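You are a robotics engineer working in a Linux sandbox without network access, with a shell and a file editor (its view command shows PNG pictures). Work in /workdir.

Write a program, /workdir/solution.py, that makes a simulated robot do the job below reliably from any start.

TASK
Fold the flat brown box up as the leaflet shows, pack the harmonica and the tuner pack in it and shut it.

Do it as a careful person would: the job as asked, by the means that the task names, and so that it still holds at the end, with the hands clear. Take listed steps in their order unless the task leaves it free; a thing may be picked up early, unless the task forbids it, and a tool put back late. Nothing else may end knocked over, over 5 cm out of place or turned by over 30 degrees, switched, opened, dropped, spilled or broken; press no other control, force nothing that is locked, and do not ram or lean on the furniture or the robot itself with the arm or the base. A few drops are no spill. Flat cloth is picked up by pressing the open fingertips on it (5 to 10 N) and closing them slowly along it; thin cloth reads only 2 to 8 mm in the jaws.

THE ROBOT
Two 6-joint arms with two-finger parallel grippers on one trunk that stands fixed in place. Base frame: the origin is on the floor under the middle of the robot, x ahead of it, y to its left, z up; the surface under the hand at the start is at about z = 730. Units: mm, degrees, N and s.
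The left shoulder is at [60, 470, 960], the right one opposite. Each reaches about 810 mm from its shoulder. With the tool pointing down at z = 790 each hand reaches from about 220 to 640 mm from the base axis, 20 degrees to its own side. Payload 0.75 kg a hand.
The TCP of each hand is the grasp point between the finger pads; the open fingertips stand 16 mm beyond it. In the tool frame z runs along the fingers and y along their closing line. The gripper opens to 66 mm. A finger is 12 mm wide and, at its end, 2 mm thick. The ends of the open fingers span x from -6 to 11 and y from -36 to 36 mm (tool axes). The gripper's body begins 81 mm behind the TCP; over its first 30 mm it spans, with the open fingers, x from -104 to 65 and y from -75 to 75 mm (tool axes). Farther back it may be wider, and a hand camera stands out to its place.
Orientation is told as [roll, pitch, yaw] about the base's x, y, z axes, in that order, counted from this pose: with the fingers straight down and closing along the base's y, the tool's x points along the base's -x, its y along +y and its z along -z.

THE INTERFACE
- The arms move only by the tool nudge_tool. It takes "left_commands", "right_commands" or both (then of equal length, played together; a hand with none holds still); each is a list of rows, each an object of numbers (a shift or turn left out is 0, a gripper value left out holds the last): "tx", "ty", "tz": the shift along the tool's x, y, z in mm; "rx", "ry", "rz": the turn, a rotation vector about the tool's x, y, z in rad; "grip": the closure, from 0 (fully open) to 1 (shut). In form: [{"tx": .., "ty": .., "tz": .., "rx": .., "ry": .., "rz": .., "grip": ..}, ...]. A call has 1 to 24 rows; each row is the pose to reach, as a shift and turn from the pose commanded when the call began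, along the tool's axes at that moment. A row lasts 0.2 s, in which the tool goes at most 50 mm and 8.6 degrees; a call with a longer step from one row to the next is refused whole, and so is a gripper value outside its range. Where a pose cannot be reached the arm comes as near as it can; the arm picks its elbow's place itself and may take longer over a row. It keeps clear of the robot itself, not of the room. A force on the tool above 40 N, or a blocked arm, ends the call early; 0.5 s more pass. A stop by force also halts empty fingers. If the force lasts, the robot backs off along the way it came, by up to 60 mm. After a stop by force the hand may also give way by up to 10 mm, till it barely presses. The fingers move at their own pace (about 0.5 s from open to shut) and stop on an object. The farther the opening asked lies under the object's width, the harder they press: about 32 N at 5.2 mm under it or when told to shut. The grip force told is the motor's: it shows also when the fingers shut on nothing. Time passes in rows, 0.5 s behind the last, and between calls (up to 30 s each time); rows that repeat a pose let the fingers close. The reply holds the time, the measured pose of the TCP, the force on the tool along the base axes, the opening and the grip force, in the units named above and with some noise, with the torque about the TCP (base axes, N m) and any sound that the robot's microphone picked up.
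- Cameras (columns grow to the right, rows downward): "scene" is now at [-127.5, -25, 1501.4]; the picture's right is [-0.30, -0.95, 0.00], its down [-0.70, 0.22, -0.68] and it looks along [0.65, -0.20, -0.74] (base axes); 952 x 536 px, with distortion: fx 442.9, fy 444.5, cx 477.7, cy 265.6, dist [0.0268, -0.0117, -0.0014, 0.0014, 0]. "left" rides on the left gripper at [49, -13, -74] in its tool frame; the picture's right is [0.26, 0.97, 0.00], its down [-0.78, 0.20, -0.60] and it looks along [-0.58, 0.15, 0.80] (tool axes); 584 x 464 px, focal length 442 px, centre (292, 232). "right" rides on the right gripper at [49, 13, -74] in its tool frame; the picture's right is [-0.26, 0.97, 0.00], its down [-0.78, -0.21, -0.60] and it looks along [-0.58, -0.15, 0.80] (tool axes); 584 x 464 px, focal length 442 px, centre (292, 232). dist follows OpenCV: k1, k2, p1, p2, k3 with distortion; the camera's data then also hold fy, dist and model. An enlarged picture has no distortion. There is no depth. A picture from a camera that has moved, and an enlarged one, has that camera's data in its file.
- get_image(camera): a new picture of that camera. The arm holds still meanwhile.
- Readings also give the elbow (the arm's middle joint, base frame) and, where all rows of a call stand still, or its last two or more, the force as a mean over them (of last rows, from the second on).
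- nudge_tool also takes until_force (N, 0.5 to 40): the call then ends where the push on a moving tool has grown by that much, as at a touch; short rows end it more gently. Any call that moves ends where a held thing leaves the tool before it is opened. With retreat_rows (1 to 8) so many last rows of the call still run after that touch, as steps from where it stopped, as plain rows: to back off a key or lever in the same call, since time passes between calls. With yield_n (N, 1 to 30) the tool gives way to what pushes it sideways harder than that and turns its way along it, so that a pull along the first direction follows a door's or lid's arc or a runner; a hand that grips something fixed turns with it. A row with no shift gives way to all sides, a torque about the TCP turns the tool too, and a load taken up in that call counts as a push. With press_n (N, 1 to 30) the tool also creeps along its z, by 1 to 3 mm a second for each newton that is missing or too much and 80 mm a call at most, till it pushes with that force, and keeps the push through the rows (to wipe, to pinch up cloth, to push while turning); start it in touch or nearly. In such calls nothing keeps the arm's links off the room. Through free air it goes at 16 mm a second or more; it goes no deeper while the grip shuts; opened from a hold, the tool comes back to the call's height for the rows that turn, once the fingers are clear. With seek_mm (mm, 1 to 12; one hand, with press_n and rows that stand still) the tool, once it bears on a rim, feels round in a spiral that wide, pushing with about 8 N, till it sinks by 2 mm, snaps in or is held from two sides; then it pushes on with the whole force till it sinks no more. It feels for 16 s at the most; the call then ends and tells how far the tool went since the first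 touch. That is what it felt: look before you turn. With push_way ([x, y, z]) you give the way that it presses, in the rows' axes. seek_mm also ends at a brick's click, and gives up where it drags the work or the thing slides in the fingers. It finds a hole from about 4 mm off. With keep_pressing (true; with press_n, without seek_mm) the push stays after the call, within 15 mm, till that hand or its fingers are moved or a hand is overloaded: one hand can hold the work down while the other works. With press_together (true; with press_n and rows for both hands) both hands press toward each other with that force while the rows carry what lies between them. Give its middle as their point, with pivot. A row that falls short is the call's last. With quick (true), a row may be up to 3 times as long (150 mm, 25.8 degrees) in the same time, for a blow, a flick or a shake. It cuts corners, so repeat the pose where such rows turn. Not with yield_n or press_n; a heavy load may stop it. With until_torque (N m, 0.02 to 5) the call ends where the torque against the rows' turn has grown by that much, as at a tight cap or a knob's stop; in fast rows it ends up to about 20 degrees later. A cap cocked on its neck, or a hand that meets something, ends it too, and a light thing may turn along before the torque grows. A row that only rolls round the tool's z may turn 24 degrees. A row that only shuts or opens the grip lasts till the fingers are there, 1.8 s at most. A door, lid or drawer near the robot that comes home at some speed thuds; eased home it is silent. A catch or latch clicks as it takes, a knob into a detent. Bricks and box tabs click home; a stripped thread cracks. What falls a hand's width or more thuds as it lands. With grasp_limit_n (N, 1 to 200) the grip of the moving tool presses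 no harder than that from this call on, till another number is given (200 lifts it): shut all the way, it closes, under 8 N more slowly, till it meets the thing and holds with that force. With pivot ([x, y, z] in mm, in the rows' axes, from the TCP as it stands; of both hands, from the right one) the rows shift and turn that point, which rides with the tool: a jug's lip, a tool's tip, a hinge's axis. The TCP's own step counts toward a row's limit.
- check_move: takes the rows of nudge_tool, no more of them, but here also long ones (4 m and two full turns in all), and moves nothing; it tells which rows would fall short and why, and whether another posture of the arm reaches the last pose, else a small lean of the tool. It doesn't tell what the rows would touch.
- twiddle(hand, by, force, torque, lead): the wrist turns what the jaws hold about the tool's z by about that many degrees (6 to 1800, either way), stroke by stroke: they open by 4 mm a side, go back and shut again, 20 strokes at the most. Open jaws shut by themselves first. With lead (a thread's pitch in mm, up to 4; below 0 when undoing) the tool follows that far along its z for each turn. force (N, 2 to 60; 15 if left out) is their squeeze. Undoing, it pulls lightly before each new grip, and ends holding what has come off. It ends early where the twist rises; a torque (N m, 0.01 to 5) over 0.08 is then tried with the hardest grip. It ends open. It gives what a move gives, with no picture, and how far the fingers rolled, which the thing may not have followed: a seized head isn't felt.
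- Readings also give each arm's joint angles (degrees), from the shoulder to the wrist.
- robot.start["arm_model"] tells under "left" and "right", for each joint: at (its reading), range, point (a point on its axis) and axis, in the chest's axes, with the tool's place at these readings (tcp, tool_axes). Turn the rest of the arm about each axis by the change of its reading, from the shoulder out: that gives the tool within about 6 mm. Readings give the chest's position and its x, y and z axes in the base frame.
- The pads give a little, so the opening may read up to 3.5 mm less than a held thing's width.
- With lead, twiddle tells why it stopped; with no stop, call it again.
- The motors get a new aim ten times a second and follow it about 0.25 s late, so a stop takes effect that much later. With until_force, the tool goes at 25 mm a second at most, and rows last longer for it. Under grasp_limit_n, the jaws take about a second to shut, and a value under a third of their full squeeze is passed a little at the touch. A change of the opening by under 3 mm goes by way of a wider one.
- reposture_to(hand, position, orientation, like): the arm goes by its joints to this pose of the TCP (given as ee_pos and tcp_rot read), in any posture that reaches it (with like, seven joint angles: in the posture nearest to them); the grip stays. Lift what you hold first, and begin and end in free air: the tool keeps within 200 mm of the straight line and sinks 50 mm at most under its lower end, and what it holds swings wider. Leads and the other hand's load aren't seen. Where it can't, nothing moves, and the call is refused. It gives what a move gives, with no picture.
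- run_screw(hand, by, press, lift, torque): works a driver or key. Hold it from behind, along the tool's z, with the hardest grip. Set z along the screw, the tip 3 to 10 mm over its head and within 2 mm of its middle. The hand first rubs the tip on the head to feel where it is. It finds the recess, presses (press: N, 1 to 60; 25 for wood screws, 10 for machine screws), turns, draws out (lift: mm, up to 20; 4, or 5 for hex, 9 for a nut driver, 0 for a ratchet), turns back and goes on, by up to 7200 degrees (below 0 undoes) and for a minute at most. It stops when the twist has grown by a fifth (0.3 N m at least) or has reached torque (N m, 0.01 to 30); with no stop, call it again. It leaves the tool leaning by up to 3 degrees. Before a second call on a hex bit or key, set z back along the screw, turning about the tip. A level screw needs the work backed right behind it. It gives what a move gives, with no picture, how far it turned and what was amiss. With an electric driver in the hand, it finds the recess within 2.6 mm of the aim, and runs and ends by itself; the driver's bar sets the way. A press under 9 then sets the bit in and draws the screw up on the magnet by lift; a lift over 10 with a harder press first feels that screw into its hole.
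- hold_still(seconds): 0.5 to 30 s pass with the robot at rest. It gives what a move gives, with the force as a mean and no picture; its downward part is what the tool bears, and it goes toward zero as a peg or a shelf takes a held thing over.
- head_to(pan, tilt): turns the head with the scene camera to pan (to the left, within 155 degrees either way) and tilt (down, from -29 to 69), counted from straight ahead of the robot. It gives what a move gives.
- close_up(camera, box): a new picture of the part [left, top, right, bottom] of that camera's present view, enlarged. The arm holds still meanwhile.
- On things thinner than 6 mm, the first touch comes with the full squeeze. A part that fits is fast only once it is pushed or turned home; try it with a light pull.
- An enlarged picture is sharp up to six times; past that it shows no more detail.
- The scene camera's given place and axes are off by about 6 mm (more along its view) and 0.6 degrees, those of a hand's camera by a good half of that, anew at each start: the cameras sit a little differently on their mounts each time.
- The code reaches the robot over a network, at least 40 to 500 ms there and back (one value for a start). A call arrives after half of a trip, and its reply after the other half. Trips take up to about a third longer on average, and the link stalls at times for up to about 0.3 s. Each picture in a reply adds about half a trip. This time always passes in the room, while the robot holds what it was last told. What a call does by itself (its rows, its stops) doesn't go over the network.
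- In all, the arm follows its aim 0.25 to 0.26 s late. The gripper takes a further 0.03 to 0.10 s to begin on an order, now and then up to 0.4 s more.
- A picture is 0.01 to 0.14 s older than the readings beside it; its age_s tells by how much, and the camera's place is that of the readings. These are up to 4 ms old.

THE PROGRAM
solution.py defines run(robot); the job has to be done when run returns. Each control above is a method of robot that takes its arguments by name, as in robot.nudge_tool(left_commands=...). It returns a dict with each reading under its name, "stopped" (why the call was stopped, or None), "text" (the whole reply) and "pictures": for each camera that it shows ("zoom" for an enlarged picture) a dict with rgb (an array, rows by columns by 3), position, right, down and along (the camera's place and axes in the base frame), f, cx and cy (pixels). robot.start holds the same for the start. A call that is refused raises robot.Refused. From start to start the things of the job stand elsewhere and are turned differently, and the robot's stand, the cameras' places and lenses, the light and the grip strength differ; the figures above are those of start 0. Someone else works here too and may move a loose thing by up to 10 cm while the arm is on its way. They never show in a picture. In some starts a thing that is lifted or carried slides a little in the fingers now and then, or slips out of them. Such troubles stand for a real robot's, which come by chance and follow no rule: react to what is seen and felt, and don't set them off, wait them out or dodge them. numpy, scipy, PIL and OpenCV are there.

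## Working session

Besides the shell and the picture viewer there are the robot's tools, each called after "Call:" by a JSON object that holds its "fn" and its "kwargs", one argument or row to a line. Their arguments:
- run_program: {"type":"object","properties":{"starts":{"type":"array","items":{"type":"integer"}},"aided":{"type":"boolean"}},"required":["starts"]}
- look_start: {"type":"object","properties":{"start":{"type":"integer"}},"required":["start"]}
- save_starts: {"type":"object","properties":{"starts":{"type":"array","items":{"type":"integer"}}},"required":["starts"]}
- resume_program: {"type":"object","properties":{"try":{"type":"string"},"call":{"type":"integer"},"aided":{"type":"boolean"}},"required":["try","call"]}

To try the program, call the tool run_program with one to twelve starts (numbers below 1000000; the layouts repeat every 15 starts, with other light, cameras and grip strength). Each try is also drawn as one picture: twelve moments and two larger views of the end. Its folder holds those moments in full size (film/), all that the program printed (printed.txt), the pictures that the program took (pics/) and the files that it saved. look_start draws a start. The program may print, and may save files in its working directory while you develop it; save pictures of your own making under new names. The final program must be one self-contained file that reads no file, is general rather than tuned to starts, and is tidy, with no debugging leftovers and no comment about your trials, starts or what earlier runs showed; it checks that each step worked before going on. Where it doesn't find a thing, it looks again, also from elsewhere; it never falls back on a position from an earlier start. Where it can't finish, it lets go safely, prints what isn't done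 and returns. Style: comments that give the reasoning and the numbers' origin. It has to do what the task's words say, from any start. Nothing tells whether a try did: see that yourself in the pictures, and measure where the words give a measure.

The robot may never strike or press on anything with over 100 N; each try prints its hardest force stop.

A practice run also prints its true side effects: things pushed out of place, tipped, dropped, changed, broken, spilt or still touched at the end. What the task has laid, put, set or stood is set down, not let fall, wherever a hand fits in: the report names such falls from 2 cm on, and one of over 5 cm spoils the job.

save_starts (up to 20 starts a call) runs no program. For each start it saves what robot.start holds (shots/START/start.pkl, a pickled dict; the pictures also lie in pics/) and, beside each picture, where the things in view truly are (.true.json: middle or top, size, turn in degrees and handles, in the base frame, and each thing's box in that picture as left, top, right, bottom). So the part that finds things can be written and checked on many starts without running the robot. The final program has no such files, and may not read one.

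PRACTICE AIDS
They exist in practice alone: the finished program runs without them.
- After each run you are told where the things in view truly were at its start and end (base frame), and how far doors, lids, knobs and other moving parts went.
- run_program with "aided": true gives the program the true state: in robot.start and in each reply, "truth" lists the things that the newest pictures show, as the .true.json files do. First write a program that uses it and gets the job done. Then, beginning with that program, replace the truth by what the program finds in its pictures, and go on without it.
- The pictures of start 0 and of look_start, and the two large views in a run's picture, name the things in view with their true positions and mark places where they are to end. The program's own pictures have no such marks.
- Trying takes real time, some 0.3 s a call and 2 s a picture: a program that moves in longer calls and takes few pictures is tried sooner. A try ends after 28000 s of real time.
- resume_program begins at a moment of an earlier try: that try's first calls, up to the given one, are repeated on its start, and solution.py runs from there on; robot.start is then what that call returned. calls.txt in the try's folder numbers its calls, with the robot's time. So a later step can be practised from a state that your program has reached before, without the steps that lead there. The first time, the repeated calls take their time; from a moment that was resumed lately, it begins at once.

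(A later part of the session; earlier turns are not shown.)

```bash
cd /workdir && ls && ls src dev runs && wc -l src/* dev/*.py && cat src/a_kin.py src/b_motion.py
```

```text
dev
pics
runs
shots
solution.py
src
start0
dev:
build.sh
devkit.py
dry.py
drymain.py
e1.py
e2.py
e3.py
e4.py
e5.py
fitcal.py
fitmodel.py
head.py
kin.py
lib0.py
lib1.py
main.py
main_keep.py
mont.py
setup0.py
u.py
vis.py

runs:
002_start0
003_start0
004_start0
004_start4
005_start0
006_start0
007_start0
008_start0
009_start0
010_start0
011_start0
012_start0
013_start0
014_start0
015_start0
016_start0
017_start0
018_start0
019_start0
020_start0
021_start0
022_start0
023_start0
024_start0
025_start0
026_start0
027_start0

src:
a_kin.py
b_motion.py
c_box.py
e_job.py
  105 src/a_kin.py
  124 src/b_motion.py
  112 src/c_box.py
  250 src/e_job.py
   58 dev/devkit.py
  121 dev/dry.py
    2 dev/drymain.py
   21 dev/e1.py
   24 dev/e2.py
   30 dev/e3.py
   45 dev/e4.py
   19 dev/e5.py
   14 dev/fitcal.py
   46 dev/fitmodel.py
   22 dev/head.py
   22 dev/kin.py
   57 dev/lib0.py
   94 dev/lib1.py
    3 dev/main.py
   20 dev/main_keep.py
   11 dev/mont.py
    4 dev/setup0.py
   18 dev/u.py
   62 dev/vis.py
 1284 total
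import cv2
import numpy as np
from scipy.ndimage import map_coordinates
from scipy.optimize import least_squares
from scipy.spatial.transform import Rotation

# --------------------------------------------------------------------------- arms

HANDS = {"left": 1, "right": -1}            # the sign of each shoulder's y
X, Y, Z = np.eye(3)
DOWN = np.diag([-1.0, 1.0, -1.0])           # tool axes at roll = pitch = yaw = 0
FLANGE = np.array([[0, 0, 1.0], [0, 1, 0], [-1, 0, 0]])
# Link lengths as in robot.start["arm_model"].
UPPER_ARM, FOREARM, HAND = np.array([60.0, 0, 300]), 300.0, 199.8
TIP = np.array([3.6, 0, 16.5])              # middle between the fingertips, tool frame
OPEN = 66.0
REACH = 575.0       # shoulder to wrist; at 585 the shoulder joint is at its stop


class Trouble(Exception):
    """A step that did not work and cannot be mended."""


def turn(axis, degrees):
    return Rotation.from_rotvec(np.radians(degrees) * np.asarray(axis, float)).as_matrix()


def rotvec(R):
    return Rotation.from_matrix(R).as_rotvec()


def spin(i, radians):
    """Rotation about coordinate axis i; much quicker than the general form."""
    c, s, j, k = np.cos(radians), np.sin(radians), (i + 1) % 3, (i + 2) % 3
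    R = np.eye(3)
    R[j, j], R[k, k], R[k, j], R[j, k] = c, c, s, -s
    return R


def shoulder(hand):
    return np.array([60.1, 470.0 * HANDS[hand] - 0.1, 960.0])


def forward(hand, q):
    """TCP position and axes at joint angles q, with a point on and the axis of each joint."""
    s, q = -HANDS[hand], np.radians(q)
    p, R, points, axes = shoulder(hand), np.eye(3), [], []
    chain = ((2, s, q[0], 0 * X), (1, 1, q[1], UPPER_ARM), (1, 1, q[2] - np.pi / 2, FOREARM * X),
             (0, s, q[3], 0 * X), (1, 1, q[4], 0 * X), (0, s, q[5], HAND * X))
    for i, sign, angle, link in chain:
        points.append(p)
        axes.append(R[:, i] * sign)
        R = R @ spin(i, angle * sign)
        p = p + R @ link
    return p, R @ FLANGE, np.array(points), np.array(axes)


def inverse(hand, p, R):
    """Joint angles for a TCP pose (elbow up, wrist bent down), or None out of reach."""
    s, w = -HANDS[hand], p - HAND * R[:, 2] - shoulder(hand)
    waist, d, upper = np.arctan2(w[1], w[0]), np.linalg.norm(w), np.linalg.norm(UPPER_ARM)
    if d >= upper + FOREARM:
        return None
    up = np.arctan2(np.hypot(w[0], w[1]), w[2]) - np.arccos((upper**2 + d**2 - FOREARM**2) / (2 * upper * d))
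    bend = np.pi - np.arccos((upper**2 + FOREARM**2 - d**2) / (2 * upper * FOREARM))
    lift = up - np.arctan2(UPPER_ARM[0], UPPER_ARM[2])
    M = (spin(2, waist) @ spin(1, up + bend - np.pi / 2)).T @ R @ FLANGE.T
    return np.degrees([s * waist, lift, up + bend - lift, s * np.arctan2(M[1, 0], -M[2, 0]),
                       np.arccos(np.clip(M[0, 0], -1, 1)), s * np.arctan2(M[0, 1], M[0, 2])])


def aim(fingers, closing):
    """Tool axes with the fingers along one direction and the closing line nearest another."""
    z = np.asarray(fingers, float) / np.linalg.norm(fingers)
    y = np.asarray(closing, float) - z * (z @ closing)
    y /= np.linalg.norm(y)
    return np.stack([np.cross(y, z), y, z], 1)


def leaning(hand, tilt, closing=None):
    """Fingers down, tilted along y away from the hand's shoulder. By default they close
    along x, with the bulky camera bracket on the upper side."""
    s, t = HANDS[hand], np.radians(tilt)
    return aim([0, -s * np.sin(t), -np.cos(t)], s * X if closing is None else closing)


def reaching(hand, x, tilt):
    """As leaning, but pointing outward at the ends of the working range: near the robot that
    keeps the gripper off the arms' mounting plate, far from it it gives reach."""
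    k = np.clip((x - 400) / 150, -1, 1)
    return turn(Z, HANDS[hand] * k * 20) @ turn(Y, -k * 10) @ leaning(hand, tilt)


def spatula(hand, tilt, yaw=0.0):
    """Leaning with one finger under the other: the lower one (its tool y has the sign of
    HANDS[hand]) is a ramp that slides under a panel. The camera bracket points away from
    the robot; the other way round the wrist's roll would be at its stop."""
    s, t = HANDS[hand], np.radians(tilt)
    return turn(Z, s * yaw) @ leaning(hand, tilt, np.array([0, np.cos(t), -s * np.sin(t)]))


def read_pose(reply, hand):
    R = Rotation.from_euler("xyz", reply[hand + "_tcp_rot"], degrees=True).as_matrix() @ DOWN
    return np.array(reply[hand + "_ee_pos"], float), R

# Each joint acts as a spring behind a band of dry friction. Both were measured from the
# readings: how far a joint trails its order when moving, and how it yields to a push.
TRAIL = np.array([0.08, 0.85, 0.25, 0.18, 0.15, 0.18])      # degrees
STIFFNESS = np.array([1.2, 4.8, 3.7, 1.2, 1.8, 0.3])        # N m per degree
FAST, SLOW = 40.0, 10.0                                     # mm per row of 0.2 s


class Way:
    """A waypoint: fingertip place and tool axes in the base frame, the opening (None keeps
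    it), the force the tool is to exert there, the pace to it and rows to rest there."""

    def __init__(self, p, R, gap=None, force=(0, 0, 0), pace=FAST, rest=0):
        self.p, self.R, self.force = np.array(p, float), R, np.array(force, float)
        self.gap, self.pace, self.rest = gap, pace, rest


class Arm:
    """Turns true fingertip poses into orders for one soft, miscalibrated arm."""

    def __init__(self, hand, reply):
        self.hand = hand
        self.offset = np.zeros(6)       # true joint angles minus read ones
        self.sag = np.zeros(6)          # what the order has to lead the reading by, at rest
        self.heading = np.zeros(6)      # which side of its friction band each joint is on
        self.gap = OPEN
        self.adopt(reply)

    def adopt(self, reply):
        """Take the measured pose as the ordered one, as the robot does after a stop."""
        self.order = read_pose(reply, self.hand)
        self.q = inverse(self.hand, *self.order)
        self.force = np.zeros(3)

    def tip(self, q=None):
        p, R = forward(self.hand, (self.q if q is None else q) + self.offset)[:2]
        return p + R @ TIP, R

    def plan(self, ways):
        """One (joints, opening, force) for each row along the waypoints."""
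        rows, (p, R), force, gap = [], self.tip(), self.force, self.gap
        for w in ways:
            spun, to_gap = rotvec(R.T @ w.R), gap if w.gap is None else w.gap
            n = int(np.ceil(max(1, np.linalg.norm(w.p - p) / w.pace, np.degrees(np.linalg.norm(spun)) / 7.5,
                                np.linalg.norm(w.force - force) / 6) - 1e-6))
            for f in list(np.arange(1, n + 1) / n) + [1.0] * w.rest:
                axes = R @ Rotation.from_rotvec(spun * f).as_matrix()
                q = inverse(self.hand, p + (w.p - p) * f - axes @ TIP, axes)
                if q is None:
                    raise Trouble("a place is out of the %s hand's reach" % self.hand)
                rows.append((q - self.offset, gap + (to_gap - gap) * f, force + (w.force - force) * f))
            p, R, force, gap = w.p, w.R, w.force, to_gap
        return rows

    def advance(self, q, gap, force):
        """The order that brings the joints to q while the fingertip exerts the force."""
        self.heading = np.clip(self.heading + (q - self.q) / 0.1, -1, 1)
        self.q, self.gap, self.force = q, gap, force
        p, R, points, axes = forward(self.hand, q)
        torque = np.cross(axes, p + R @ TIP - points) @ force / 1000
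        return forward(self.hand, q + self.sag + TRAIL * self.heading + torque / STIFFNESS)[:2] + (gap,)


class Rig:
    """The robot with both arms."""

    def __init__(self, robot):
        self.robot, self.reading = robot, robot.start
        self.arms = {hand: Arm(hand, robot.start) for hand in HANDS}

    def call(self, name, **arguments):
        reply = getattr(self.robot, name)(**arguments)
        if "left_ee_pos" in reply:
            self.reading = reply
        return reply

    def joints(self, hand):
        return inverse(hand, *read_pose(self.reading, hand))

    def tip(self, hand):
        """Where the fingertips truly are."""
        return self.arms[hand].tip(self.joints(hand))

    def gap(self, hand):
        return self.reading[hand + "_finger_gap"]

    def move(self, settle=False, **ways):
        """Play the waypoints given for each hand together. With settle the hands end in
        free air, and what they fall short by there is added to later orders."""
        plans = {hand: self.arms[hand].plan(w) for hand, w in ways.items()}
        last = {hand: self.arms[hand].order + (self.arms[hand].gap,) for hand in plans}
        rows = []
        for i in range(max(map(len, plans.values()))):
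            new = {hand: self.arms[hand].advance(*plan[min(i, len(plan) - 1)]) for hand, plan in plans.items()}
            spun = {hand: rotvec(last[hand][1].T @ new[hand][1]) for hand in plans}
            # A row may go 50 mm and 8.6 degrees.
            n = 1 + int(max(max(np.linalg.norm(new[hand][0] - last[hand][0]) / 49,
                                np.degrees(np.linalg.norm(spun[hand])) / 8.4) for hand in plans))
            for f in np.arange(1, n + 1) / n:
                rows.append({hand: (last[hand][0] + (new[hand][0] - last[hand][0]) * f,
                                    last[hand][1] @ Rotation.from_rotvec(spun[hand] * f).as_matrix(),
                                    new[hand][2]) for hand in plans})
            last = new
        for first in range(0, len(rows), 24):
            self.send(rows[first:first + 24])
        if settle:
            for hand in plans:
                arm = self.arms[hand]
                arm.sag = arm.sag + 0.8 * (arm.q - self.joints(hand))

    def send(self, rows):
        commands = {}
        for hand in rows[0]:
            p0, R0 = self.arms[hand].order
            commands[hand + "_commands"] = [
                dict(zip(("tx", "ty", "tz", "rx", "ry", "rz", "grip"),
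                         map(float, np.r_[R0.T @ (p - p0), rotvec(R0.T @ R), np.clip(1 - gap / OPEN, 0, 1)])))
                for p, R, gap in (row[hand] for row in rows)]
            self.arms[hand].order = rows[-1][hand][:2]
        reply = self.call("nudge_tool", **commands)
        if reply["stopped"]:
            for hand in rows[0]:
                self.arms[hand].adopt(reply)
            raise Trouble(reply["stopped"])
```

```bash
cd /workdir && cat src/c_box.py src/e_job.py
```

```text
# ---------------------------------------------------------------------------- the box
# The box frame has its origin under the middle of the floor, y towards the front wall and
# z up. All sizes were measured in pictures of the flat blank.

BOARD_TOP, BOARD_THICK, CARD = 738.0, 8.0, 3.0


def mirrored(half):
    return half + [(-x, y) for x, y in half[::-1]]


def make_panels():
    """name: (parent, outward direction, distance of the crease from the middle, flat outline)"""
    panels = {
        "floor": (None, None, 0, mirrored([(86.5, -81.5), (86.5, 81.5)])),
        "front": ("floor", Y, 81.5, mirrored([(86.5, 81.5), (87.8, 85), (87.8, 134.5)])),
        "top": ("front", Y, 134.5, mirrored([(83.8, 134.5), (83.8, 141.2)])),
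        "inner": ("top", Y, 141.2, mirrored([(83.8, 141.2), (81, 192), (65.5, 192), (63.8, 195),
                                             (32, 195), (30.3, 192)])),
        "back": ("floor", -Y, 81.5, mirrored([(86.4, -134.7), (86.4, -81.5)])),
        "lid": ("back", -Y, 134.7, mirrored([(82.3, -287.7), (82.3, -134.7)])),
        "flap": ("lid", -Y, 287.7, mirrored([(66, -332.3), (77, -287.7)])),
    }
    ear = [(89.6, 78.3), (137.6, 78.3), (137.6, 118), (127.5, 137.8), (89.6, 137.8)]
    wing = [(82.3, -281), (127, -263.8), (127, -190.3), (118, -173), (109, -160), (100, -150),
            (90.7, -143), (82.3, -141)]
    for s in (1, -1):
        for name, parent, outward, crease, outline in (
                ("side", "floor", s * X, 86.5, [(86.5, -78.3), (139.3, -78.3), (139.3, 78.3), (86.5, 78.3)]),
                ("front ear", ("side", s), Y, 78.3, ear),
                ("back ear", ("side", s), -Y, 78.3, [(x, -y) for x, y in ear[::-1]]),
                ("wing", "lid", s * X, 82.3, wing)):
            panels[name, s] = (parent, outward, crease, [(s * x, y) for x, y in outline[::s]])
    return panels


PANELS = make_panels()


def inside(outline, points):
    """Which of the points lie within the outline."""
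    a = np.array(outline, float)
    b = np.roll(a, -1, 0)
    x, y = points[:, :1], points[:, 1:2]
    crosses = (a[:, 1] > y) != (b[:, 1] > y)
    at = a[:, 0] + (y - a[:, 1]) * (b[:, 0] - a[:, 0]) / np.where(crosses, b[:, 1] - a[:, 1], 1)
    return (crosses & (x < at)).sum(1) % 2 == 1


def finger(which, gap):
    """Points on the last 48 mm of a finger (which: the sign of its tool y), from TIP.
    It tapers on all four sides, as measured in pictures."""
    depth, across = (a.ravel() for a in np.meshgrid(np.arange(0, 48.1, 0.5), np.linspace(0, 1, 5)))
    x = (-5.1 - 0.376 * depth) * (1 - across) + (5.1 + 0.298 * depth) * across
    return np.concatenate([np.stack([x, which * (gap / 2 + y), -depth], 1)
                           for y in (0.107 * depth, 1.8 + 0.46 * depth)])


class Box:
    """Where the box lies and how far each crease is folded."""

    def __init__(self, x, y, yaw):
        self.put(x, y, yaw)
        self.angles = dict.fromkeys(PANELS, 0.0)

    def put(self, x, y, yaw):
        self.p, self.yaw, self.R = np.array([x, y, BOARD_TOP]), yaw, turn(Z, yaw)

    def fold(self, name, angles=()):
        """Rotation and shift that take a panel from the flat blank into the box frame."""
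        parent, outward, crease, _ = PANELS[name]
        if parent is None:
            return np.eye(3), np.zeros(3)
        R0, p0 = self.fold(parent, angles)
        R = turn(np.cross(outward, Z), dict(angles).get(name, self.angles[name]))
        hinge = outward * crease + Z * CARD / 2
        return R0 @ R, p0 + R0 @ (hinge - R @ hinge)

    def way(self, p, R, gap=None, force=(0, 0, 0), **how):
        """A waypoint given in the box frame."""
        return Way(self.p + self.R @ np.asarray(p, float), self.R @ R, gap, self.R @ np.asarray(force, float), **how)


def touching(name, placed, spot, R, gap, which):
    """TIP's place at which a finger, its tip over a spot of the flat blank, just touches the
    outer face of that panel, placed as given. A finger that slants meets the panel's edge
    before its tip meets the face, which this takes into account. which = 0 is both fingers."""
    Rp, pp = placed
    local = Rp.T @ R
    tip = np.array([*spot, 0.0]) - local @ (Y * which * gap / 2)
    points = tip + np.concatenate([finger(w, gap) for w in ([which] if which else [1, -1])]) @ local.T
    over = inside(PANELS[name][3], points)
    return pp + Rp @ (tip - Z * (points[over, 2].max() if over.any() else 0))


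def hooking(name, placed, depth, R, gap, which):
    """TIP's place, in the cross-section square to a panel's crease, at which a finger that
    comes from outside meets the panel with its tip that far below the free edge."""
    (Rp, pp), (_, outward, crease, outline) = placed, PANELS[name]
    end = max(np.array(outline) @ outward[:2])
    section = [outward * end + Z * z for z in np.arange(0, CARD + 0.1, 0.5)]
    section = pp + np.array(section + [outward * r for r in np.arange(crease, end, 0.5)]) @ Rp.T
    points = finger(which, gap) @ R.T
    z = section[0, 2] - depth - points[:, 2].min()
    level = np.abs(section[:, 2:] - z - points[:, 2]) < 0.5
    return outward * ((section @ outward)[:, None] - points @ outward)[level].max() + Z * z


def lowest(R, gap):
    """How far the fingers reach below TIP."""
    return -min((finger(w, gap) @ R.T)[:, 2].min() for w in (1, -1))


# ---------------------------------------------------------------------------- the job

CLEAR = 80.0        # fingertip height that passes over the 53 mm walls and the ears
SET = 0.57          # share of its deepest fold that a crease keeps after a short hold


def comfortable(hand, way):
    """Whether an arm reaches a waypoint clear of its stops and of its wrist's dead point."""
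    p = way.p - way.R @ TIP
    if np.linalg.norm(p - HAND * way.R[:, 2] - shoulder(hand)) > REACH:
        return False
    q = inverse(hand, p, way.R)
    return 19 < q[4] < 120 and abs(q[5]) < 168


def first_in_reach(hand, choices, ways):
    """The first of the choices for which the hand is comfortable at all of ways(choice)."""
    for choice in choices:
        if all(comfortable(hand, w) for w in ways(choice)):
            return choice
    raise Trouble("a place is out of the %s hand's reach" % hand)


class Job:
    def __init__(self, robot):
        self.rig = Rig(robot)

    # ---- small moves

    def above(self, hand, way, height=CLEAR):
        """Waypoints that rise, cross over and end above a waypoint."""
        p, R = self.rig.arms[hand].tip()
        z = BOARD_TOP + height
        rise = [Way([p[0], p[1], z], R)] if p[2] < z - 1 else []
        return rise + [Way([way.p[0], way.p[1], max(z, way.p[2])], way.R, way.gap)]

    def approach(self, height=CLEAR, **ways):
        """Bring hands over the top to waypoints in free air and take out their sag there."""
        self.rig.move(settle=True, **{hand: self.above(hand, w, height) + [w] for hand, w in ways.items()})

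    def let_up(self, hand, height=8.0):
        p, R = self.rig.arms[hand].tip()
        return [Way(p + Z, R), Way(p + height * Z, R)]

    def pressing(self, spot, force, leans):
        """A hovering waypoint, and those from there to the right fingertips pressing on a spot."""
        def ways(R):
            p = np.array([*spot, CARD + lowest(R, 0)])
            return [self.box.way(p + 22 * Z, R, 0), self.box.way(p + 2 * Z, R, pace=SLOW),
                    self.box.way(p, R, force=-force * Z)]
        choices = [turn(Y, -out) @ leaning("right", lean) for out in (0, -8, 6, 12, 18, 24, 30) for lean in leans]
        return ways(first_in_reach("right", choices, ways))

    def placed(self, name, angles, tilt):
        Rp, pp = self.box.fold(name, angles)
        return (tilt[0] @ Rp, tilt[0] @ pp + tilt[1]) if tilt else (Rp, pp)

    def against(self, name, spot, R, gap, which, angles, push=0.0, along=0.0, off=0.0, tilt=None, **how):
        """A waypoint with a finger on a panel's outer face, the creases being at the given
        angles. It pushes into the face and along it to the crease, or stands off it."""
        Rp, pp = self.placed(name, angles, tilt)
        p = touching(name, (Rp, pp), spot, R, gap, which) - off * Rp[:, 2]
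        way = self.box.way(p, R, gap, Rp @ (push * Z - along * PANELS[name][1]), **how)
        way.angles, way.tilt = angles, tilt
        return way

    def hook(self, s, R, depth, angles, push=0.0, along=0.0, off=0.0, tilt=None, **how):
        """As against, for the outer finger of the open left hand at the free edge of a side."""
        Rp, pp = self.placed(("side", s), angles, tilt)
        p = hooking(("side", s), (Rp, pp), depth, R, OPEN, s) + [s * off, 60, 0]
        way = self.box.way(p, R, OPEN, Rp @ (push * Z - along * s * X), **how)
        way.angles, way.tilt = angles, tilt
        return way

    def wait(self, seconds):
        self.rig.call("hold_still", seconds=seconds)

    def hold_floor(self, spot=(0, -25), force=20.0):
        """The right hand presses the floor down."""
        hover, *press = self.pressing(spot, force, (42, 36, 30))
        self.rig.move(right=self.let_up("right") + self.above("right", hover) + [hover] + press)

    # ---- the sides

    def slide(self, distance):
        """Push the flat blank along its x by the edges of its two ends."""
        s, box, ways, starts = np.sign(distance), self.box, {}, {}
        for hand, x, y in (("left", 82.6, 163), ("right", 72.7, -305)):
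            R = reaching(hand, box.p[0] - s * x, 30)
            start = np.array([-s * (x + 11), y, lowest(R, 0)])
            end = start + X * (distance + s * 9)
            starts[hand] = box.way(start + 15 * Z, R, 0)
            ways[hand] = [box.way(start, R, force=-6 * Z, pace=SLOW, rest=1),
                          box.way(end, R, force=s * 3 * X - 6 * Z, pace=7, rest=1),
                          box.way(end - 4 * s * X, R), box.way(end - 4 * s * X + 25 * Z, R)]
        self.approach(**starts)
        self.rig.move(**ways)
        box.put(*(box.p + box.R @ X * distance)[:2], box.yaw)

    def hook_axes(self, s, rolls):
        """Tool axes for a hook: rolled so that the outer finger's pad is a ramp, and leaning
        no more than the reach asks for."""
        choices = [turn(Y, s * roll) @ leaning("left", lean) for roll in rolls for lean in (22, 15, 8, 29, 36, 42)]
        return first_in_reach("left", choices, lambda R: [self.hook(s, R, 5, {("side", s): a}, off=7) for a in (0, 90, 130)])

    def start_crease(self, s):
        """Side s overhangs the board. The other one lies on it, where no finger gets under
        it: press it flat and tip the rest of the blank up, which leaves it raised."""
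        other, R = ("side", -s), self.hook_axes(s, (14, 11, 8))

        def tipped(angle, **how):
            T = turn(Y, -s * angle)
            return self.hook(s, R, 5, {other: angle}, tilt=(T, (np.eye(3) - T) @ [-s * 86.5, 0, CARD / 2]), **how)

        hover, *press = self.pressing((-s * 126, -45), 20, (20, 28, 36))
        start = tipped(0, off=7)
        start.p += 20 * Z
        self.approach(left=start, right=hover)
        self.rig.move(left=[tipped(0, off=7, pace=SLOW, rest=1)], right=press)
        see(self, "beside")
        self.rig.move(left=[tipped(0, along=7, pace=4, rest=1)]
                      + [tipped(a, along=7, push=1.5, pace=20) for a in (4, 12, 22, 32, 42)])
        see(self, "tipped")
        self.rig.move(left=[tipped(a, along=4, pace=30) for a in (32, 22, 12, 5)] + [tipped(0, along=3, pace=SLOW)])
        self.box.angles[other] = 20
        return R

    def fold_side(self, s, R, depth):
        """Swing a side over and press it down to 148 degrees, so that it springs back upright."""
        side, rest = ("side", s), self.box.angles["side", s]

        def at(angle, **how):
            below = np.interp(angle, (40, 80), (depth, 12)) if angle < 90 else 12 * np.sin(np.radians(angle))
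            return self.hook(s, R, below, {side: angle}, **how)

        along = 5 if rest else 11
        self.rig.move(left=[at(rest, along=along, pace=4, rest=1)] + [
            at(a, along=np.interp(a, (30, 80), (along, 0)), push=min(4.5, (a - rest) / (15 if rest else 3)), pace=SLOW)
            for a in np.arange(132, rest + 3, -10)[::-1]] + [at(148, push=14, pace=4)])
        see(self, "side pressed")
        self.wait(7)
        see(self, "side held")
        self.box.angles.update({side: 89, ("front ear", s): -23, ("back ear", s): -23})
        self.rig.move(left=[at(a) for a in (135, 118, 100, 86)] + [at(86, off=7)])

    def fold_sides(self, s):
        R = self.start_crease(s)
        self.hold_floor()
        see(self, "held")
        save(self, "creased")
        true_locate(self)
        self.fold_side(s, R, 5)
        R = self.hook_axes(-s, (8, 4, 0))
        self.approach(left=self.hook(-s, R, 11, {}, off=8))
        see(self, "beside 2")
        self.fold_side(-s, R, 11)

    # ---- the ears

    def fold_ear(self, hand, name, angle=138):
        """Sweep an ear round with a finger's pad, so far that it rests a little short of square.
        The push is low down, or it would fold the side rather than the ear."""
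        s, end = name[1], HANDS[hand]

        def on_ear(R, angle, side=88, **how):
            return self.against(name, (s * 103, end * (78.3 + 42)), R, 36, s * end, {name: angle, ("side", s): side}, **how)

        sweep = np.linspace(-25, angle, 10)
        R = first_in_reach(hand, [turn(Y, -out) @ leaning(hand, lean) for out in (0, 8, 16) for lean in (30, 22, 38, 14)],
                           lambda R: [on_ear(R, a, off=12) for a in sweep])
        self.approach(**{hand: on_ear(R, -30, 84, off=6)})
        self.rig.move(**{hand: [on_ear(R, a, push=np.interp(a, (-25, 20), (0, 1.5)), pace=14) for a in sweep]})
        self.wait(1)
        see(self, "ear held")
        self.box.angles[name] = angle * SET
        self.rig.move(**{hand: [on_ear(R, a, 88) for a in np.linspace(angle, angle * SET, 4)[1:]]
                         + [on_ear(R, angle * SET, 88, off=6)]})

    # ---- the front wall

    def get_under_front(self):
        """The right hand lifts the blank by a side while the left puts its fingertips under it."""
        box, side = self.box, ("side", -1)
        Rp, pp = box.fold(side)
        grip, pivot, T = pp + Rp @ [-116, 0, CARD / 2], np.array([0, -200, 0]), turn(X, 6)
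        R = first_in_reach("right", [turn(Y, box.angles[side] - 90) @ leaning("right", lean) for lean in (18, 10, 2, 26)],
                           lambda R: [box.way(grip, R), box.way(grip + 30 * Z, T @ R)])
        raised = pivot + T @ (grip - pivot) + 6 * Z
        spade = first_in_reach("left", [spatula("left", 42, yaw) for yaw in (0, 10, 20)],
                               lambda R: [box.way([-20, 30, 55], R)])
        self.rig.move(right=self.let_up("right"))
        lower = spade @ Y * OPEN / 2
        self.approach(right=box.way(grip, R, 40), left=box.way([-20, 212, 12] - lower, spade, OPEN))
        self.rig.move(right=[box.way(grip, R, 0, rest=2), box.way(raised, T @ R, pace=SLOW)])
        see(self, "lifted")
        self.rig.move(left=[box.way([-20, 172, 12] - lower, spade, pace=12)])
        self.rig.move(right=[box.way(grip + 4 * Z, R, pace=SLOW), box.way(grip + 4 * Z, R, 40, rest=1)])
        self.hold_floor((40, -15))
        see(self, "under")
        true_locate(self)
        save(self, "under")
        return spade

    def on_inner(self, R, gap, which, front, top, inner, **how):
        return self.against("inner", (-20, 175), R, gap, which, {"front": front, "top": top, "inner": inner}, **how)

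    def raise_front(self, spade):
        """Lift the front wall with the lower finger and start the crease along its top."""
        self.rig.move(left=[self.on_inner(spade, OPEN, 1, a, 4, 3, push=2.5, pace=16) for a in (20, 34, 48, 62, 76, 90)]
                      + [self.on_inner(spade, OPEN, 1, 90, a, 10, push=5.5, pace=SLOW) for a in (15, 34)])
        see(self, "front up", half=130)
        self.rig.move(left=[self.on_inner(spade, OPEN, 1, a, 15, 2) for a in (85, 65, 48)]
                      + [self.on_inner(spade, OPEN, 1, 48, 15, 2, off=8)])
        self.box.angles.update(front=50, top=14)

    def roll_front(self):
        """The upper finger rolls the inner wall over and down; the lower one backs the front
        wall, which would otherwise give way outward. Closing then drives the tabs home."""
        box = self.box
        out = first_in_reach("left", range(0, 26, 5), lambda out: [box.way([-20, 70, 20], turn(Y, -out) @ spatula("left", 3))])

        def axes(lean):
            return turn(Y, -out) @ spatula("left", lean)

        def straddle(inner, lean):
            R = axes(lean)
            shut = box.R.T @ (self.on_inner(R, 0, -1, 90, 90, inner).p - box.p) + finger(1, 0) @ R.T
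            way = self.on_inner(R, (82.5 - shut[:, 1].min()) / R[1, 1], -1, 90, 90, inner, pace=5)
            way.force = box.R @ [0, -inner / 18, -6.5 * np.cos(np.radians(inner))]
            return way

        R = axes(25)
        start = self.on_inner(R, 58, -1, 62, 14, 2, off=18)
        p, spade = self.rig.arms["left"].tip()
        self.rig.move(left=[Way(p + box.R @ [0, 45, 25], spade), Way(start.p + box.R @ [0, 14, 20], R, 58), start])
        see(self, "behind", half=130)
        self.rig.move(left=[self.on_inner(R, 58, -1, a, 15, 3, push=2, pace=14) for a in (62, 76, 89)]
                      + [self.on_inner(R, 58, -1, 90, a, 8, push=3.5, pace=SLOW) for a in (30, 45, 60, 72)])
        see(self, "top 72", half=130)
        save(self, "top")
        self.rig.move(left=[straddle(0, 25), straddle(15, 23), straddle(30, 17)])
        see(self, "inner 30", half=130)
        self.rig.move(left=[straddle(45, 9), straddle(60, 4), straddle(75, 3)])
        see(self, "inner 75", half=130)
        pinch = box.way([-20, 78.2, 21], axes(3), 0, force=-4 * Y, rest=3)
        self.rig.move(left=[pinch])
        see(self, "pinched", half=130)
        self.rig.move(left=[Way(pinch.p, pinch.R, 40, rest=2), Way(pinch.p + 70 * Z, pinch.R)])
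        box.angles.update({"front": 90, "top": 90, "inner": 90, **{(n, s): 90 for n in ("side", "front ear") for s in (1, -1)}})
```

```bash
cd /workdir && cat dev/devkit.py dev/head.py dev/main.py dev/drymain.py dev/dry.py dev/mont.py dev/u.py; ls runs/027_start0/pics runs/027_start0
```

```text
import pickle
np.set_printoptions(precision=1,suppress=True,linewidth=170)
NAMES={'left side':('side',1),'right side':('side',-1),'left front ear':('front ear',1),'right front ear':('front ear',-1),'left back ear':('back ear',1),'right back ear':('back ear',-1),'left lid wing':('wing',1),'right lid wing':('wing',-1),'front wall':'front','wall top':'top','inner wall':'inner','back wall':'back','lid':'lid','lid flap':'flap','':'floor'}
def short(k): return k if isinstance(k,str) else k[0].replace('front ','f').replace('back ','b')+'+-'[k[1]<0]
class Dev: n=0; tr={}; sc=None; dry=False
_call=Rig.call
def call(self,name,**k):
    r=_call(self,name,**k); Dev.n+=1
    for t in r.get('truth',[]):
        n=t['name'].replace('flat brown box','').strip(); Dev.tr[NAMES.get(n,n)]=(Dev.n,t)
    if r.get('stopped'): print('STOP',Dev.n,r['stopped'])
    for l in r.get('text','').split('\n'):
        if 'sound' in l.lower() or 'click' in l or 'short' in l: print('   #',Dev.n,l[:200])
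    return r
Rig.call=call
def proj(p,P):
    d=np.asarray(P,float)-p['position']; z=d@p['along']
    return np.stack([p['cx']+p['f']*(d@p['right'])/z,p['cy']+p.get('fy',p['f'])*(d@p['down'])/z],-1)
def zoom(job,at=(0,0,20),half=200):
    rig=job.rig; P=job.box.p+at
    if Dev.sc is None: Dev.sc={k:v for k,v in rig.call('get_image',camera='scene')['pictures']['scene'].items() if k!='rgb'}
    u,v=proj(Dev.sc,P); w=half*Dev.sc['f']/np.linalg.norm(P-Dev.sc['position'])
    return rig.call('close_up',camera='scene',box=[int(max(0,u-w)),int(max(0,v-w*.7)),int(min(952,u+w)),int(min(536,v+w*.7))])
def state(job,tag):
    rig,box=job.rig,job.box; o=[]
    for h in HANDS:
        p,R=rig.tip(h); g=rig.arms[h].tip()[0]
        o.append('%s%s e%s F%s g%.0f'%(h[0].upper(),np.round(box.R.T@(p-box.p)).astype(int),np.round(p-g).astype(int),np.round(rig.reading[h+'_ft_force']).astype(int),rig.gap(h)))
    print('%d %.0fs %s:'%(Dev.n,rig.reading['t'],tag),' '.join(o).replace('  ',' ').replace('[ ','['))
def see(job,tag,at=(0,0,20),half=200):
    if Dev.dry: return
    zoom(job,at,half); state(job,tag); o=[]
    for n,(k,t) in Dev.tr.items():
        old='' if k==Dev.n else '?'
        if 'now' in t and abs(t['now'])>1.5: o.append('%s %.0f%s'%(short(n),t['now'],old))
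        elif n=='floor': o.insert(0,'BOX %s yaw %.0f tilt %s%s'%(np.round(np.array(t['centre'])-job.box.p).astype(int),t['yaw']%360-180-job.box.yaw,t['tilt'],old))
    print('      ',', '.join(o))
def true_locate(job):
    if Dev.dry: return
    zoom(job); k,t=Dev.tr['floor']; c=np.array(t['centre'][:2]); yaw=t['yaw']%360-180
    # panel middles refine the yaw, which is told in whole degrees
    num=den=0
    for n,(kk,u) in Dev.tr.items():
        if kk==Dev.n and n in('lid','flap','inner','front','back'):
            d=np.array(u['centre'][:2])-c
            if abs(d[1])>60: num+=-d[0]*d[1]; den+=d[1]**2
    if den>2e4: yaw=np.clip(np.degrees(num/den),yaw-.5,yaw+.5)
    job.box.put(c[0],c[1],yaw)
def save(job,tag):
    if Dev.dry: return
    d=dict(arms={h:a.__dict__ for h,a in job.rig.arms.items()},box=job.box.__dict__,job={k:v for k,v in job.__dict__.items() if k not in('rig','box','eyes')},n=Dev.n,sc=Dev.sc,tr=Dev.tr)
    if hasattr(job,'eyes'): d['eyes']={k:v for k,v in job.eyes.__dict__.items() if k!='rig'}
    pickle.dump(d,open('state_%s.pkl'%tag,'wb')); print('== saved',tag,'call',Dev.n,'t',job.rig.reading['t'])
def load(job,path):
    d=pickle.load(open(path,'rb')); job.box=Box(0,0,0); job.box.__dict__.update(d['box']); job.__dict__.update(d['job'])
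    for h,a in d['arms'].items(): job.rig.arms[h].__dict__.update(a)
    if 'eyes' in d: job.eyes.__dict__.update(d['eyes'])
    Dev.n,Dev.sc,Dev.tr=d['n'],d['sc'],d['tr']
def stage(t):
    if Dev.dry: Dev.stage(t)
def begin(robot):
    job=Job(robot); Dev.job=job
    T={t['name']:t for t in robot.start['truth']}; t=T['flat brown box']
    job.box=Box(t['centre'][0],t['centre'][1],t['yaw']%360-180)
    if not Dev.dry:
        job.rig.arms['left'].offset=np.array([0.42,0.76,-0.84,-1.97,1.68,-1.65]); job.rig.arms['right'].offset=np.array([0.68,0.03,-0.19,-1.1,-0.07,1.31])
    job.rig.call('head_to',pan=0,tilt=52)
    return job
def part1(job):
    box=job.box; x0=box.p[0]; s=job.s=-1 if x0>414 else 1
    stage('slide'); job.slide(35 if s>0 else min(-35,430-x0)); true_locate(job); save(job,'slid')
    stage('sides'); job.fold_sides(s); see(job,'sides'); save(job,'sides')
def part2(job):
    true_locate(job)
    for s in(-job.s,job.s): stage('fear%d'%s); job.fold_ear('left',('front ear',s)); see(job,'ear')
    save(job,'fears')
def part3(job):
    stage('under'); true_locate(job); R=job.get_under_front(); stage('front'); job.raise_front(R); job.roll_front(); see(job,'front'); save(job,'front')
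def resume(robot,path):
    job=Job(robot); Dev.job=job; load(job,'/workdir/runs/'+path+'.pkl'); return job
def run(robot):
    job=resume(robot,'026_start0/state_under')
    job.raise_front(spatula('left',42,0)); job.roll_front(); see(job,'front'); save(job,'front')
def run(robot):
    job=begin(robot); part1(job); part2(job); part3(job)
"""offline dry run: reach and collisions.  usage: dry.py layouts [verbose]"""
import sys,pickle,glob,json,os
from scipy.spatial import cKDTree
src=''.join(open(f).read() for f in sorted(glob.glob('/workdir/src/[a-y]_*.py')))+open('/workdir/dev/devkit.py').read()+open('/workdir/dev/head.py').read()+open('/workdir/dev/drymain.py').read()
exec(src)
Dev.dry=True
def cuboid(x,y,z,st=5):
    g=np.meshgrid(*[np.linspace(a,b,int(abs(b-a)/st)+2) for a,b in(x,y,z)],indexing='ij')
    m=np.zeros(g[0].shape,bool); m[[0,-1]]=m[:,[0,-1]]=m[:,:,[0,-1]]=True
    return np.stack([a[m] for a in g],1)
def parts(h,gap):
    s=HANDS[h]; f=np.concatenate([finger(w,gap).reshape(2,5,-1,3)[:,:,::3].reshape(-1,3) for w in(1,-1)])
    root=np.concatenate([cuboid((-24,26),(w*(gap/2+6),w*(gap/2+27)),(-72,-33)) for w in(1,-1)])-TIP
    return dict(finger=f,root=root,rail=cuboid((-20,20),(-76,76),(-100,-72))-TIP,cam=cuboid((40,65),(-s*26,0),(-94,-71))-TIP,
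                d405=np.concatenate([cuboid((-110,-62),(-22,22),(-137,-93)),cuboid((-62,-20),(-15,15),(-130,-105))])-TIP,body=cuboid((-30,30),(-35,35),(-215,-100),8)-TIP)
def seg(P,a,b):
    t=np.clip((P-a)@(b-a)/((b-a)@(b-a)+1e-9),0,1); return np.linalg.norm(P-a-t[:,None]*(b-a),axis=1)
def prism(P,poly,z0=0,z1=3):
    a=np.array(poly,float); lo,hi=a.min(0)-25,a.max(0)+25
    P=P[(P[:,0]>lo[0])&(P[:,0]<hi[0])&(P[:,1]>lo[1])&(P[:,1]<hi[1])&(P[:,2]>z0-25)&(P[:,2]<z1+25)]
    if not len(P): return 25
    d=np.min([seg(P[:,:2],u,v) for u,v in zip(a,np.roll(a,-1,0))],0); ins=inside(poly,P); dz=np.maximum(z0-P[:,2],P[:,2]-z1)
    out=np.where(ins,dz,np.hypot(d,np.maximum(dz,0))).min()
    deep=ins&(dz<0.5)
    if deep.any() and z1-z0<4:
        near=ins&(np.abs(P[:,2]-1.5)<12)
        return min(out,-min(d[deep].max(),max(P[near,2].max()-z0,0),max(z1-P[near,2].min(),0)))
    return out
class Fake:
    def __init__(s,k): s.start=pickle.load(open('/workdir/shots/%d/start.pkl'%k,'rb'))
    def __getattr__(s,n):
        def f(**k):
            Dev.t+=k.get('seconds',.5); return {'text':''}
        return f
REP={}
def note(k,v,lim):
    if v<lim: k=(Dev.tag,)+k; REP[k]=min(REP.get(k,1e9),v)
def check(job,poses,ang,G,moving):
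    box=job.box; clouds={}
    for h,(p,R,gap) in poses.items():
        q=inverse(h,p-R@TIP,R)
        if q is None: note((h,'UNREACHABLE'),-1,0); continue
        note((h,'reach'),605.9-np.linalg.norm(p-R@TIP-HAND*R[:,2]-shoulder(h)),12)
        note((h,'q1'),70-q[1],3); note((h,'q3'),175-abs(q[3]),8); note((h,'q4hi'),126-q[4],5); note((h,'q4lo'),q[4],15); note((h,'q5'),175-abs(q[5]),8); note((h,'q2'),178-q[2],8)
        if h in Dev.q: note((h,'jump'),-np.abs(q-Dev.q[h]).max(),-25)
        Dev.q[h]=q
        c={n:p+P@R.T for n,P in parts(h,gap).items()}
        pts=forward(h,q)[2]; t=np.linspace(0,1,25)[:,None]
        c['arm']=np.concatenate([pts[2]+(pts[4]-pts[2])*t+d*26 for d in(X,-X,Y,-Y,Z,-Z)]); clouds[h]=c
        Dev.log.append((Dev.tag,h,q))
        if h not in moving and not ang: continue
        for n,P in c.items():
            note((h,n,'plate'),np.hypot(np.maximum(P[:,0]-180,0),np.maximum(P[:,2]-833,0)).min(),8)
            B=(P-Dev.board[0])@Dev.board[1]
            note((h,n,'board'),prism(B,mirrored([(165,-430),(165,430)]),-8,0),-1.5 if n=='finger' else 4)
            note((h,n,'table'),P[:,2].min()-730,0 if n=='finger' else 4)
            for nm,(pp,RR,sz) in Dev.items.items():
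                note((h,n,nm),prism((P-pp)@RR,mirrored([(sz[0]/2,-sz[1]/2),(sz[0]/2,sz[1]/2)]),-sz[2]/2,sz[2]/2),4)
            m=(B[:,1]<225)&(P[:,2]<985); note((h,n,'leaflet'),(205+(P[m,2]-730)*.68-B[m,0]).min(initial=99)*.82,6)
            L=((P-box.p)@box.R-G[1])@G[0]
            for k in PANELS:
                Rp,pp=box.fold(k,ang)
                note((h,n,short(k)),prism((L-pp)@Rp,PANELS[k][3]),-2 if n=='finger' else 3)
    if len(clouds)==2:
        for n,P in clouds['left'].items():
            T=cKDTree(P)
            for m,Q in clouds['right'].items():
                note(('hands',n,m),T.query(Q,distance_upper_bound=30)[0].min(),15)
I=(np.eye(3),np.zeros(3))
def move(self,settle=False,**ways):
    job=Dev.job; seqs={}
    for h,ws in ways.items():
        a=self.arms[h]; rows=[]; prev=Dev.prev.get(h)
        for w in ws:
            try: r=a.plan([w])
            except Trouble: note((h,'UNREACHABLE'),-1,0); continue
            A=getattr(w,'angles',None); G=getattr(w,'tilt',None) or I
            for i,(q,g,F) in enumerate(r):
                f=(i+1)/len(r); ang={}
                if A is not None:
                    P=prev if prev is not None else {}
                    ang={k:P.get(k,job.box.angles[k])*(1-f)+v*f for k,v in A.items()}
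                rows.append((a.tip(q)+(g,),ang,G,i==len(r)-1 or G is I))
            a.q,a.gap,a.force=r[-1]; prev=A
        Dev.prev[h]=prev; seqs[h]=rows
    seqs={h:r for h,r in seqs.items() if r}
    if not seqs: return
    n=max(map(len,seqs.values())); Dev.t+=n*.2+.7*(1+n//24)
    for i in range(n):
        poses={h:a.tip()+(a.gap,) for h,a in self.arms.items()}; ang={}; G=I; ok=True
        for h,r in seqs.items():
            poses[h],a,g,o=r[min(i,len(r)-1)]; ang.update(a); ok&=o
            if g is not I: G=g
        if ok and Dev.on: check(job,poses,ang,G,seqs)
Rig.move=move
Rig.joints=lambda s,h:s.arms[h].q
Rig.gap=lambda s,h:s.arms[h].gap
if __name__=='__main__':
  only=sys.argv[2].split(',') if len(sys.argv)>2 else None
  def stage(t): Dev.tag=t; Dev.on=only is None or any(t.startswith(o) for o in only)
  Dev.stage=staticmethod(stage)
  for k in eval('[%s]'%sys.argv[1]):
    T={}
    for f in glob.glob(f'/workdir/shots/{k}/pics/*.true.json'):
        d=json.load(open(f)); d=d if isinstance(d,list) else d.get('things',d)
        for t in d: T[t['name']]=t
    rb=Fake(k); rb.start['truth']=list(T.values())
    b=T['black work board']; Dev.board=(np.r_[b['centre'][:2],738.],turn(Z,b['yaw']+90)); Dev.leaf=b['centre'][0]+235
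    Dev.items={n[:5]:(np.array(T[n]['centre']),turn(Z,T[n]['yaw']),T[n]['size']) for n in('harmonica','tuner pack')}
    Dev.t=0; Dev.log=[]; Dev.prev={}; Dev.q={}; stage('start'); REP.clear()
    try: run(rb)
    except Trouble as e: print('TROUBLE',Dev.tag,e)
    print('layout',k,'time %.0f'%Dev.t)
    tags={}
    for kk,v in REP.items(): tags.setdefault(kk[0],[]).append('%s %.0f'%('/'.join(x[0].upper() if x in HANDS else x for x in kk[1:]),v))
    for t,v in tags.items(): print('  ',t+':',', '.join(v))
    if os.environ.get('Q'):
        for t in dict.fromkeys(l[0] for l in Dev.log):
            for h in HANDS:
                q=np.array([l[2] for l in Dev.log if l[0]==t and l[1]==h])
                if len(q) and np.ptp(q,axis=0).max()>1: print('     ',t,h,q.min(0).round(),q.max(0).round())
import sys,cv2,numpy as np,glob,os
# mont.py cols width files...
cols=int(sys.argv[1]); w=int(sys.argv[2]); fs=sys.argv[3:]
ims=[]
for f in fs:
    im=cv2.imread(f); h=int(w*0.565)
    s=min(w/im.shape[1],h/im.shape[0]); im=cv2.resize(im,None,fx=s,fy=s,interpolation=cv2.INTER_AREA)
    c=np.zeros((h,w,3),np.uint8); c[:min(h,im.shape[0]),:min(w,im.shape[1])]=im[:h,:w]
    cv2.putText(c,os.path.basename(f)[:-4],(4,16),0,0.55,(0,255,255),2); ims.append(c)
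while len(ims)%cols: ims.append(np.zeros_like(ims[0]))
cv2.imwrite('/workdir/pics/m.png',np.vstack([np.hstack(ims[i:i+cols]) for i in range(0,len(ims),cols)]))
import json, numpy as np, cv2
def load(path):
    p=json.load(open(path[:-4]+'.json'))
    for k in ('position','right','down','along'): p[k]=np.array(p[k],float)
    p['rgb']=cv2.imread(path)[:,:,::-1].copy()
    return p
def proj(p,X):
    d=np.asarray(X,float)-p['position']; z=d@p['along']
    x=(d@p['right'])/z; y=(d@p['down'])/z
    if 'dist' in p:
        k1,k2,p1,p2,k3=p['dist']; r2=x*x+y*y; g=1+k1*r2+k2*r2*r2+k3*r2**3
        x,y=x*g+2*p1*x*y+p2*(r2+2*x*x), y*g+p1*(r2+2*y*y)+2*p2*x*y
    return np.stack([p['cx']+p['f']*x,p['cy']+p.get('fy',p['f'])*y],-1)
def top(p,x0,x1,y0,y1,z,s):
    xs=np.arange(x1,x0,-1/s); ys=np.arange(y1,y0,-1/s)
    Y,X=np.meshgrid(ys,xs)
    uv=proj(p,np.stack([X,Y,np.full_like(X,z)],-1)).astype(np.float32)
    return cv2.remap(p['rgb'],uv[...,0],uv[...,1],cv2.INTER_CUBIC)
runs/027_start0:
calls.txt
film
film.png
pics
printed.txt
solution.py
state_front.pkl
state_top.pkl

runs/027_start0/pics:
064_zoom.json
064_zoom.png
067_zoom.json
067_zoom.png
070_zoom.json
070_zoom.png
073_zoom.json
073_zoom.png
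075_zoom.json
075_zoom.png
077_zoom.json
077_zoom.png
080_zoom.json
080_zoom.png
082_zoom.json
082_zoom.png
```

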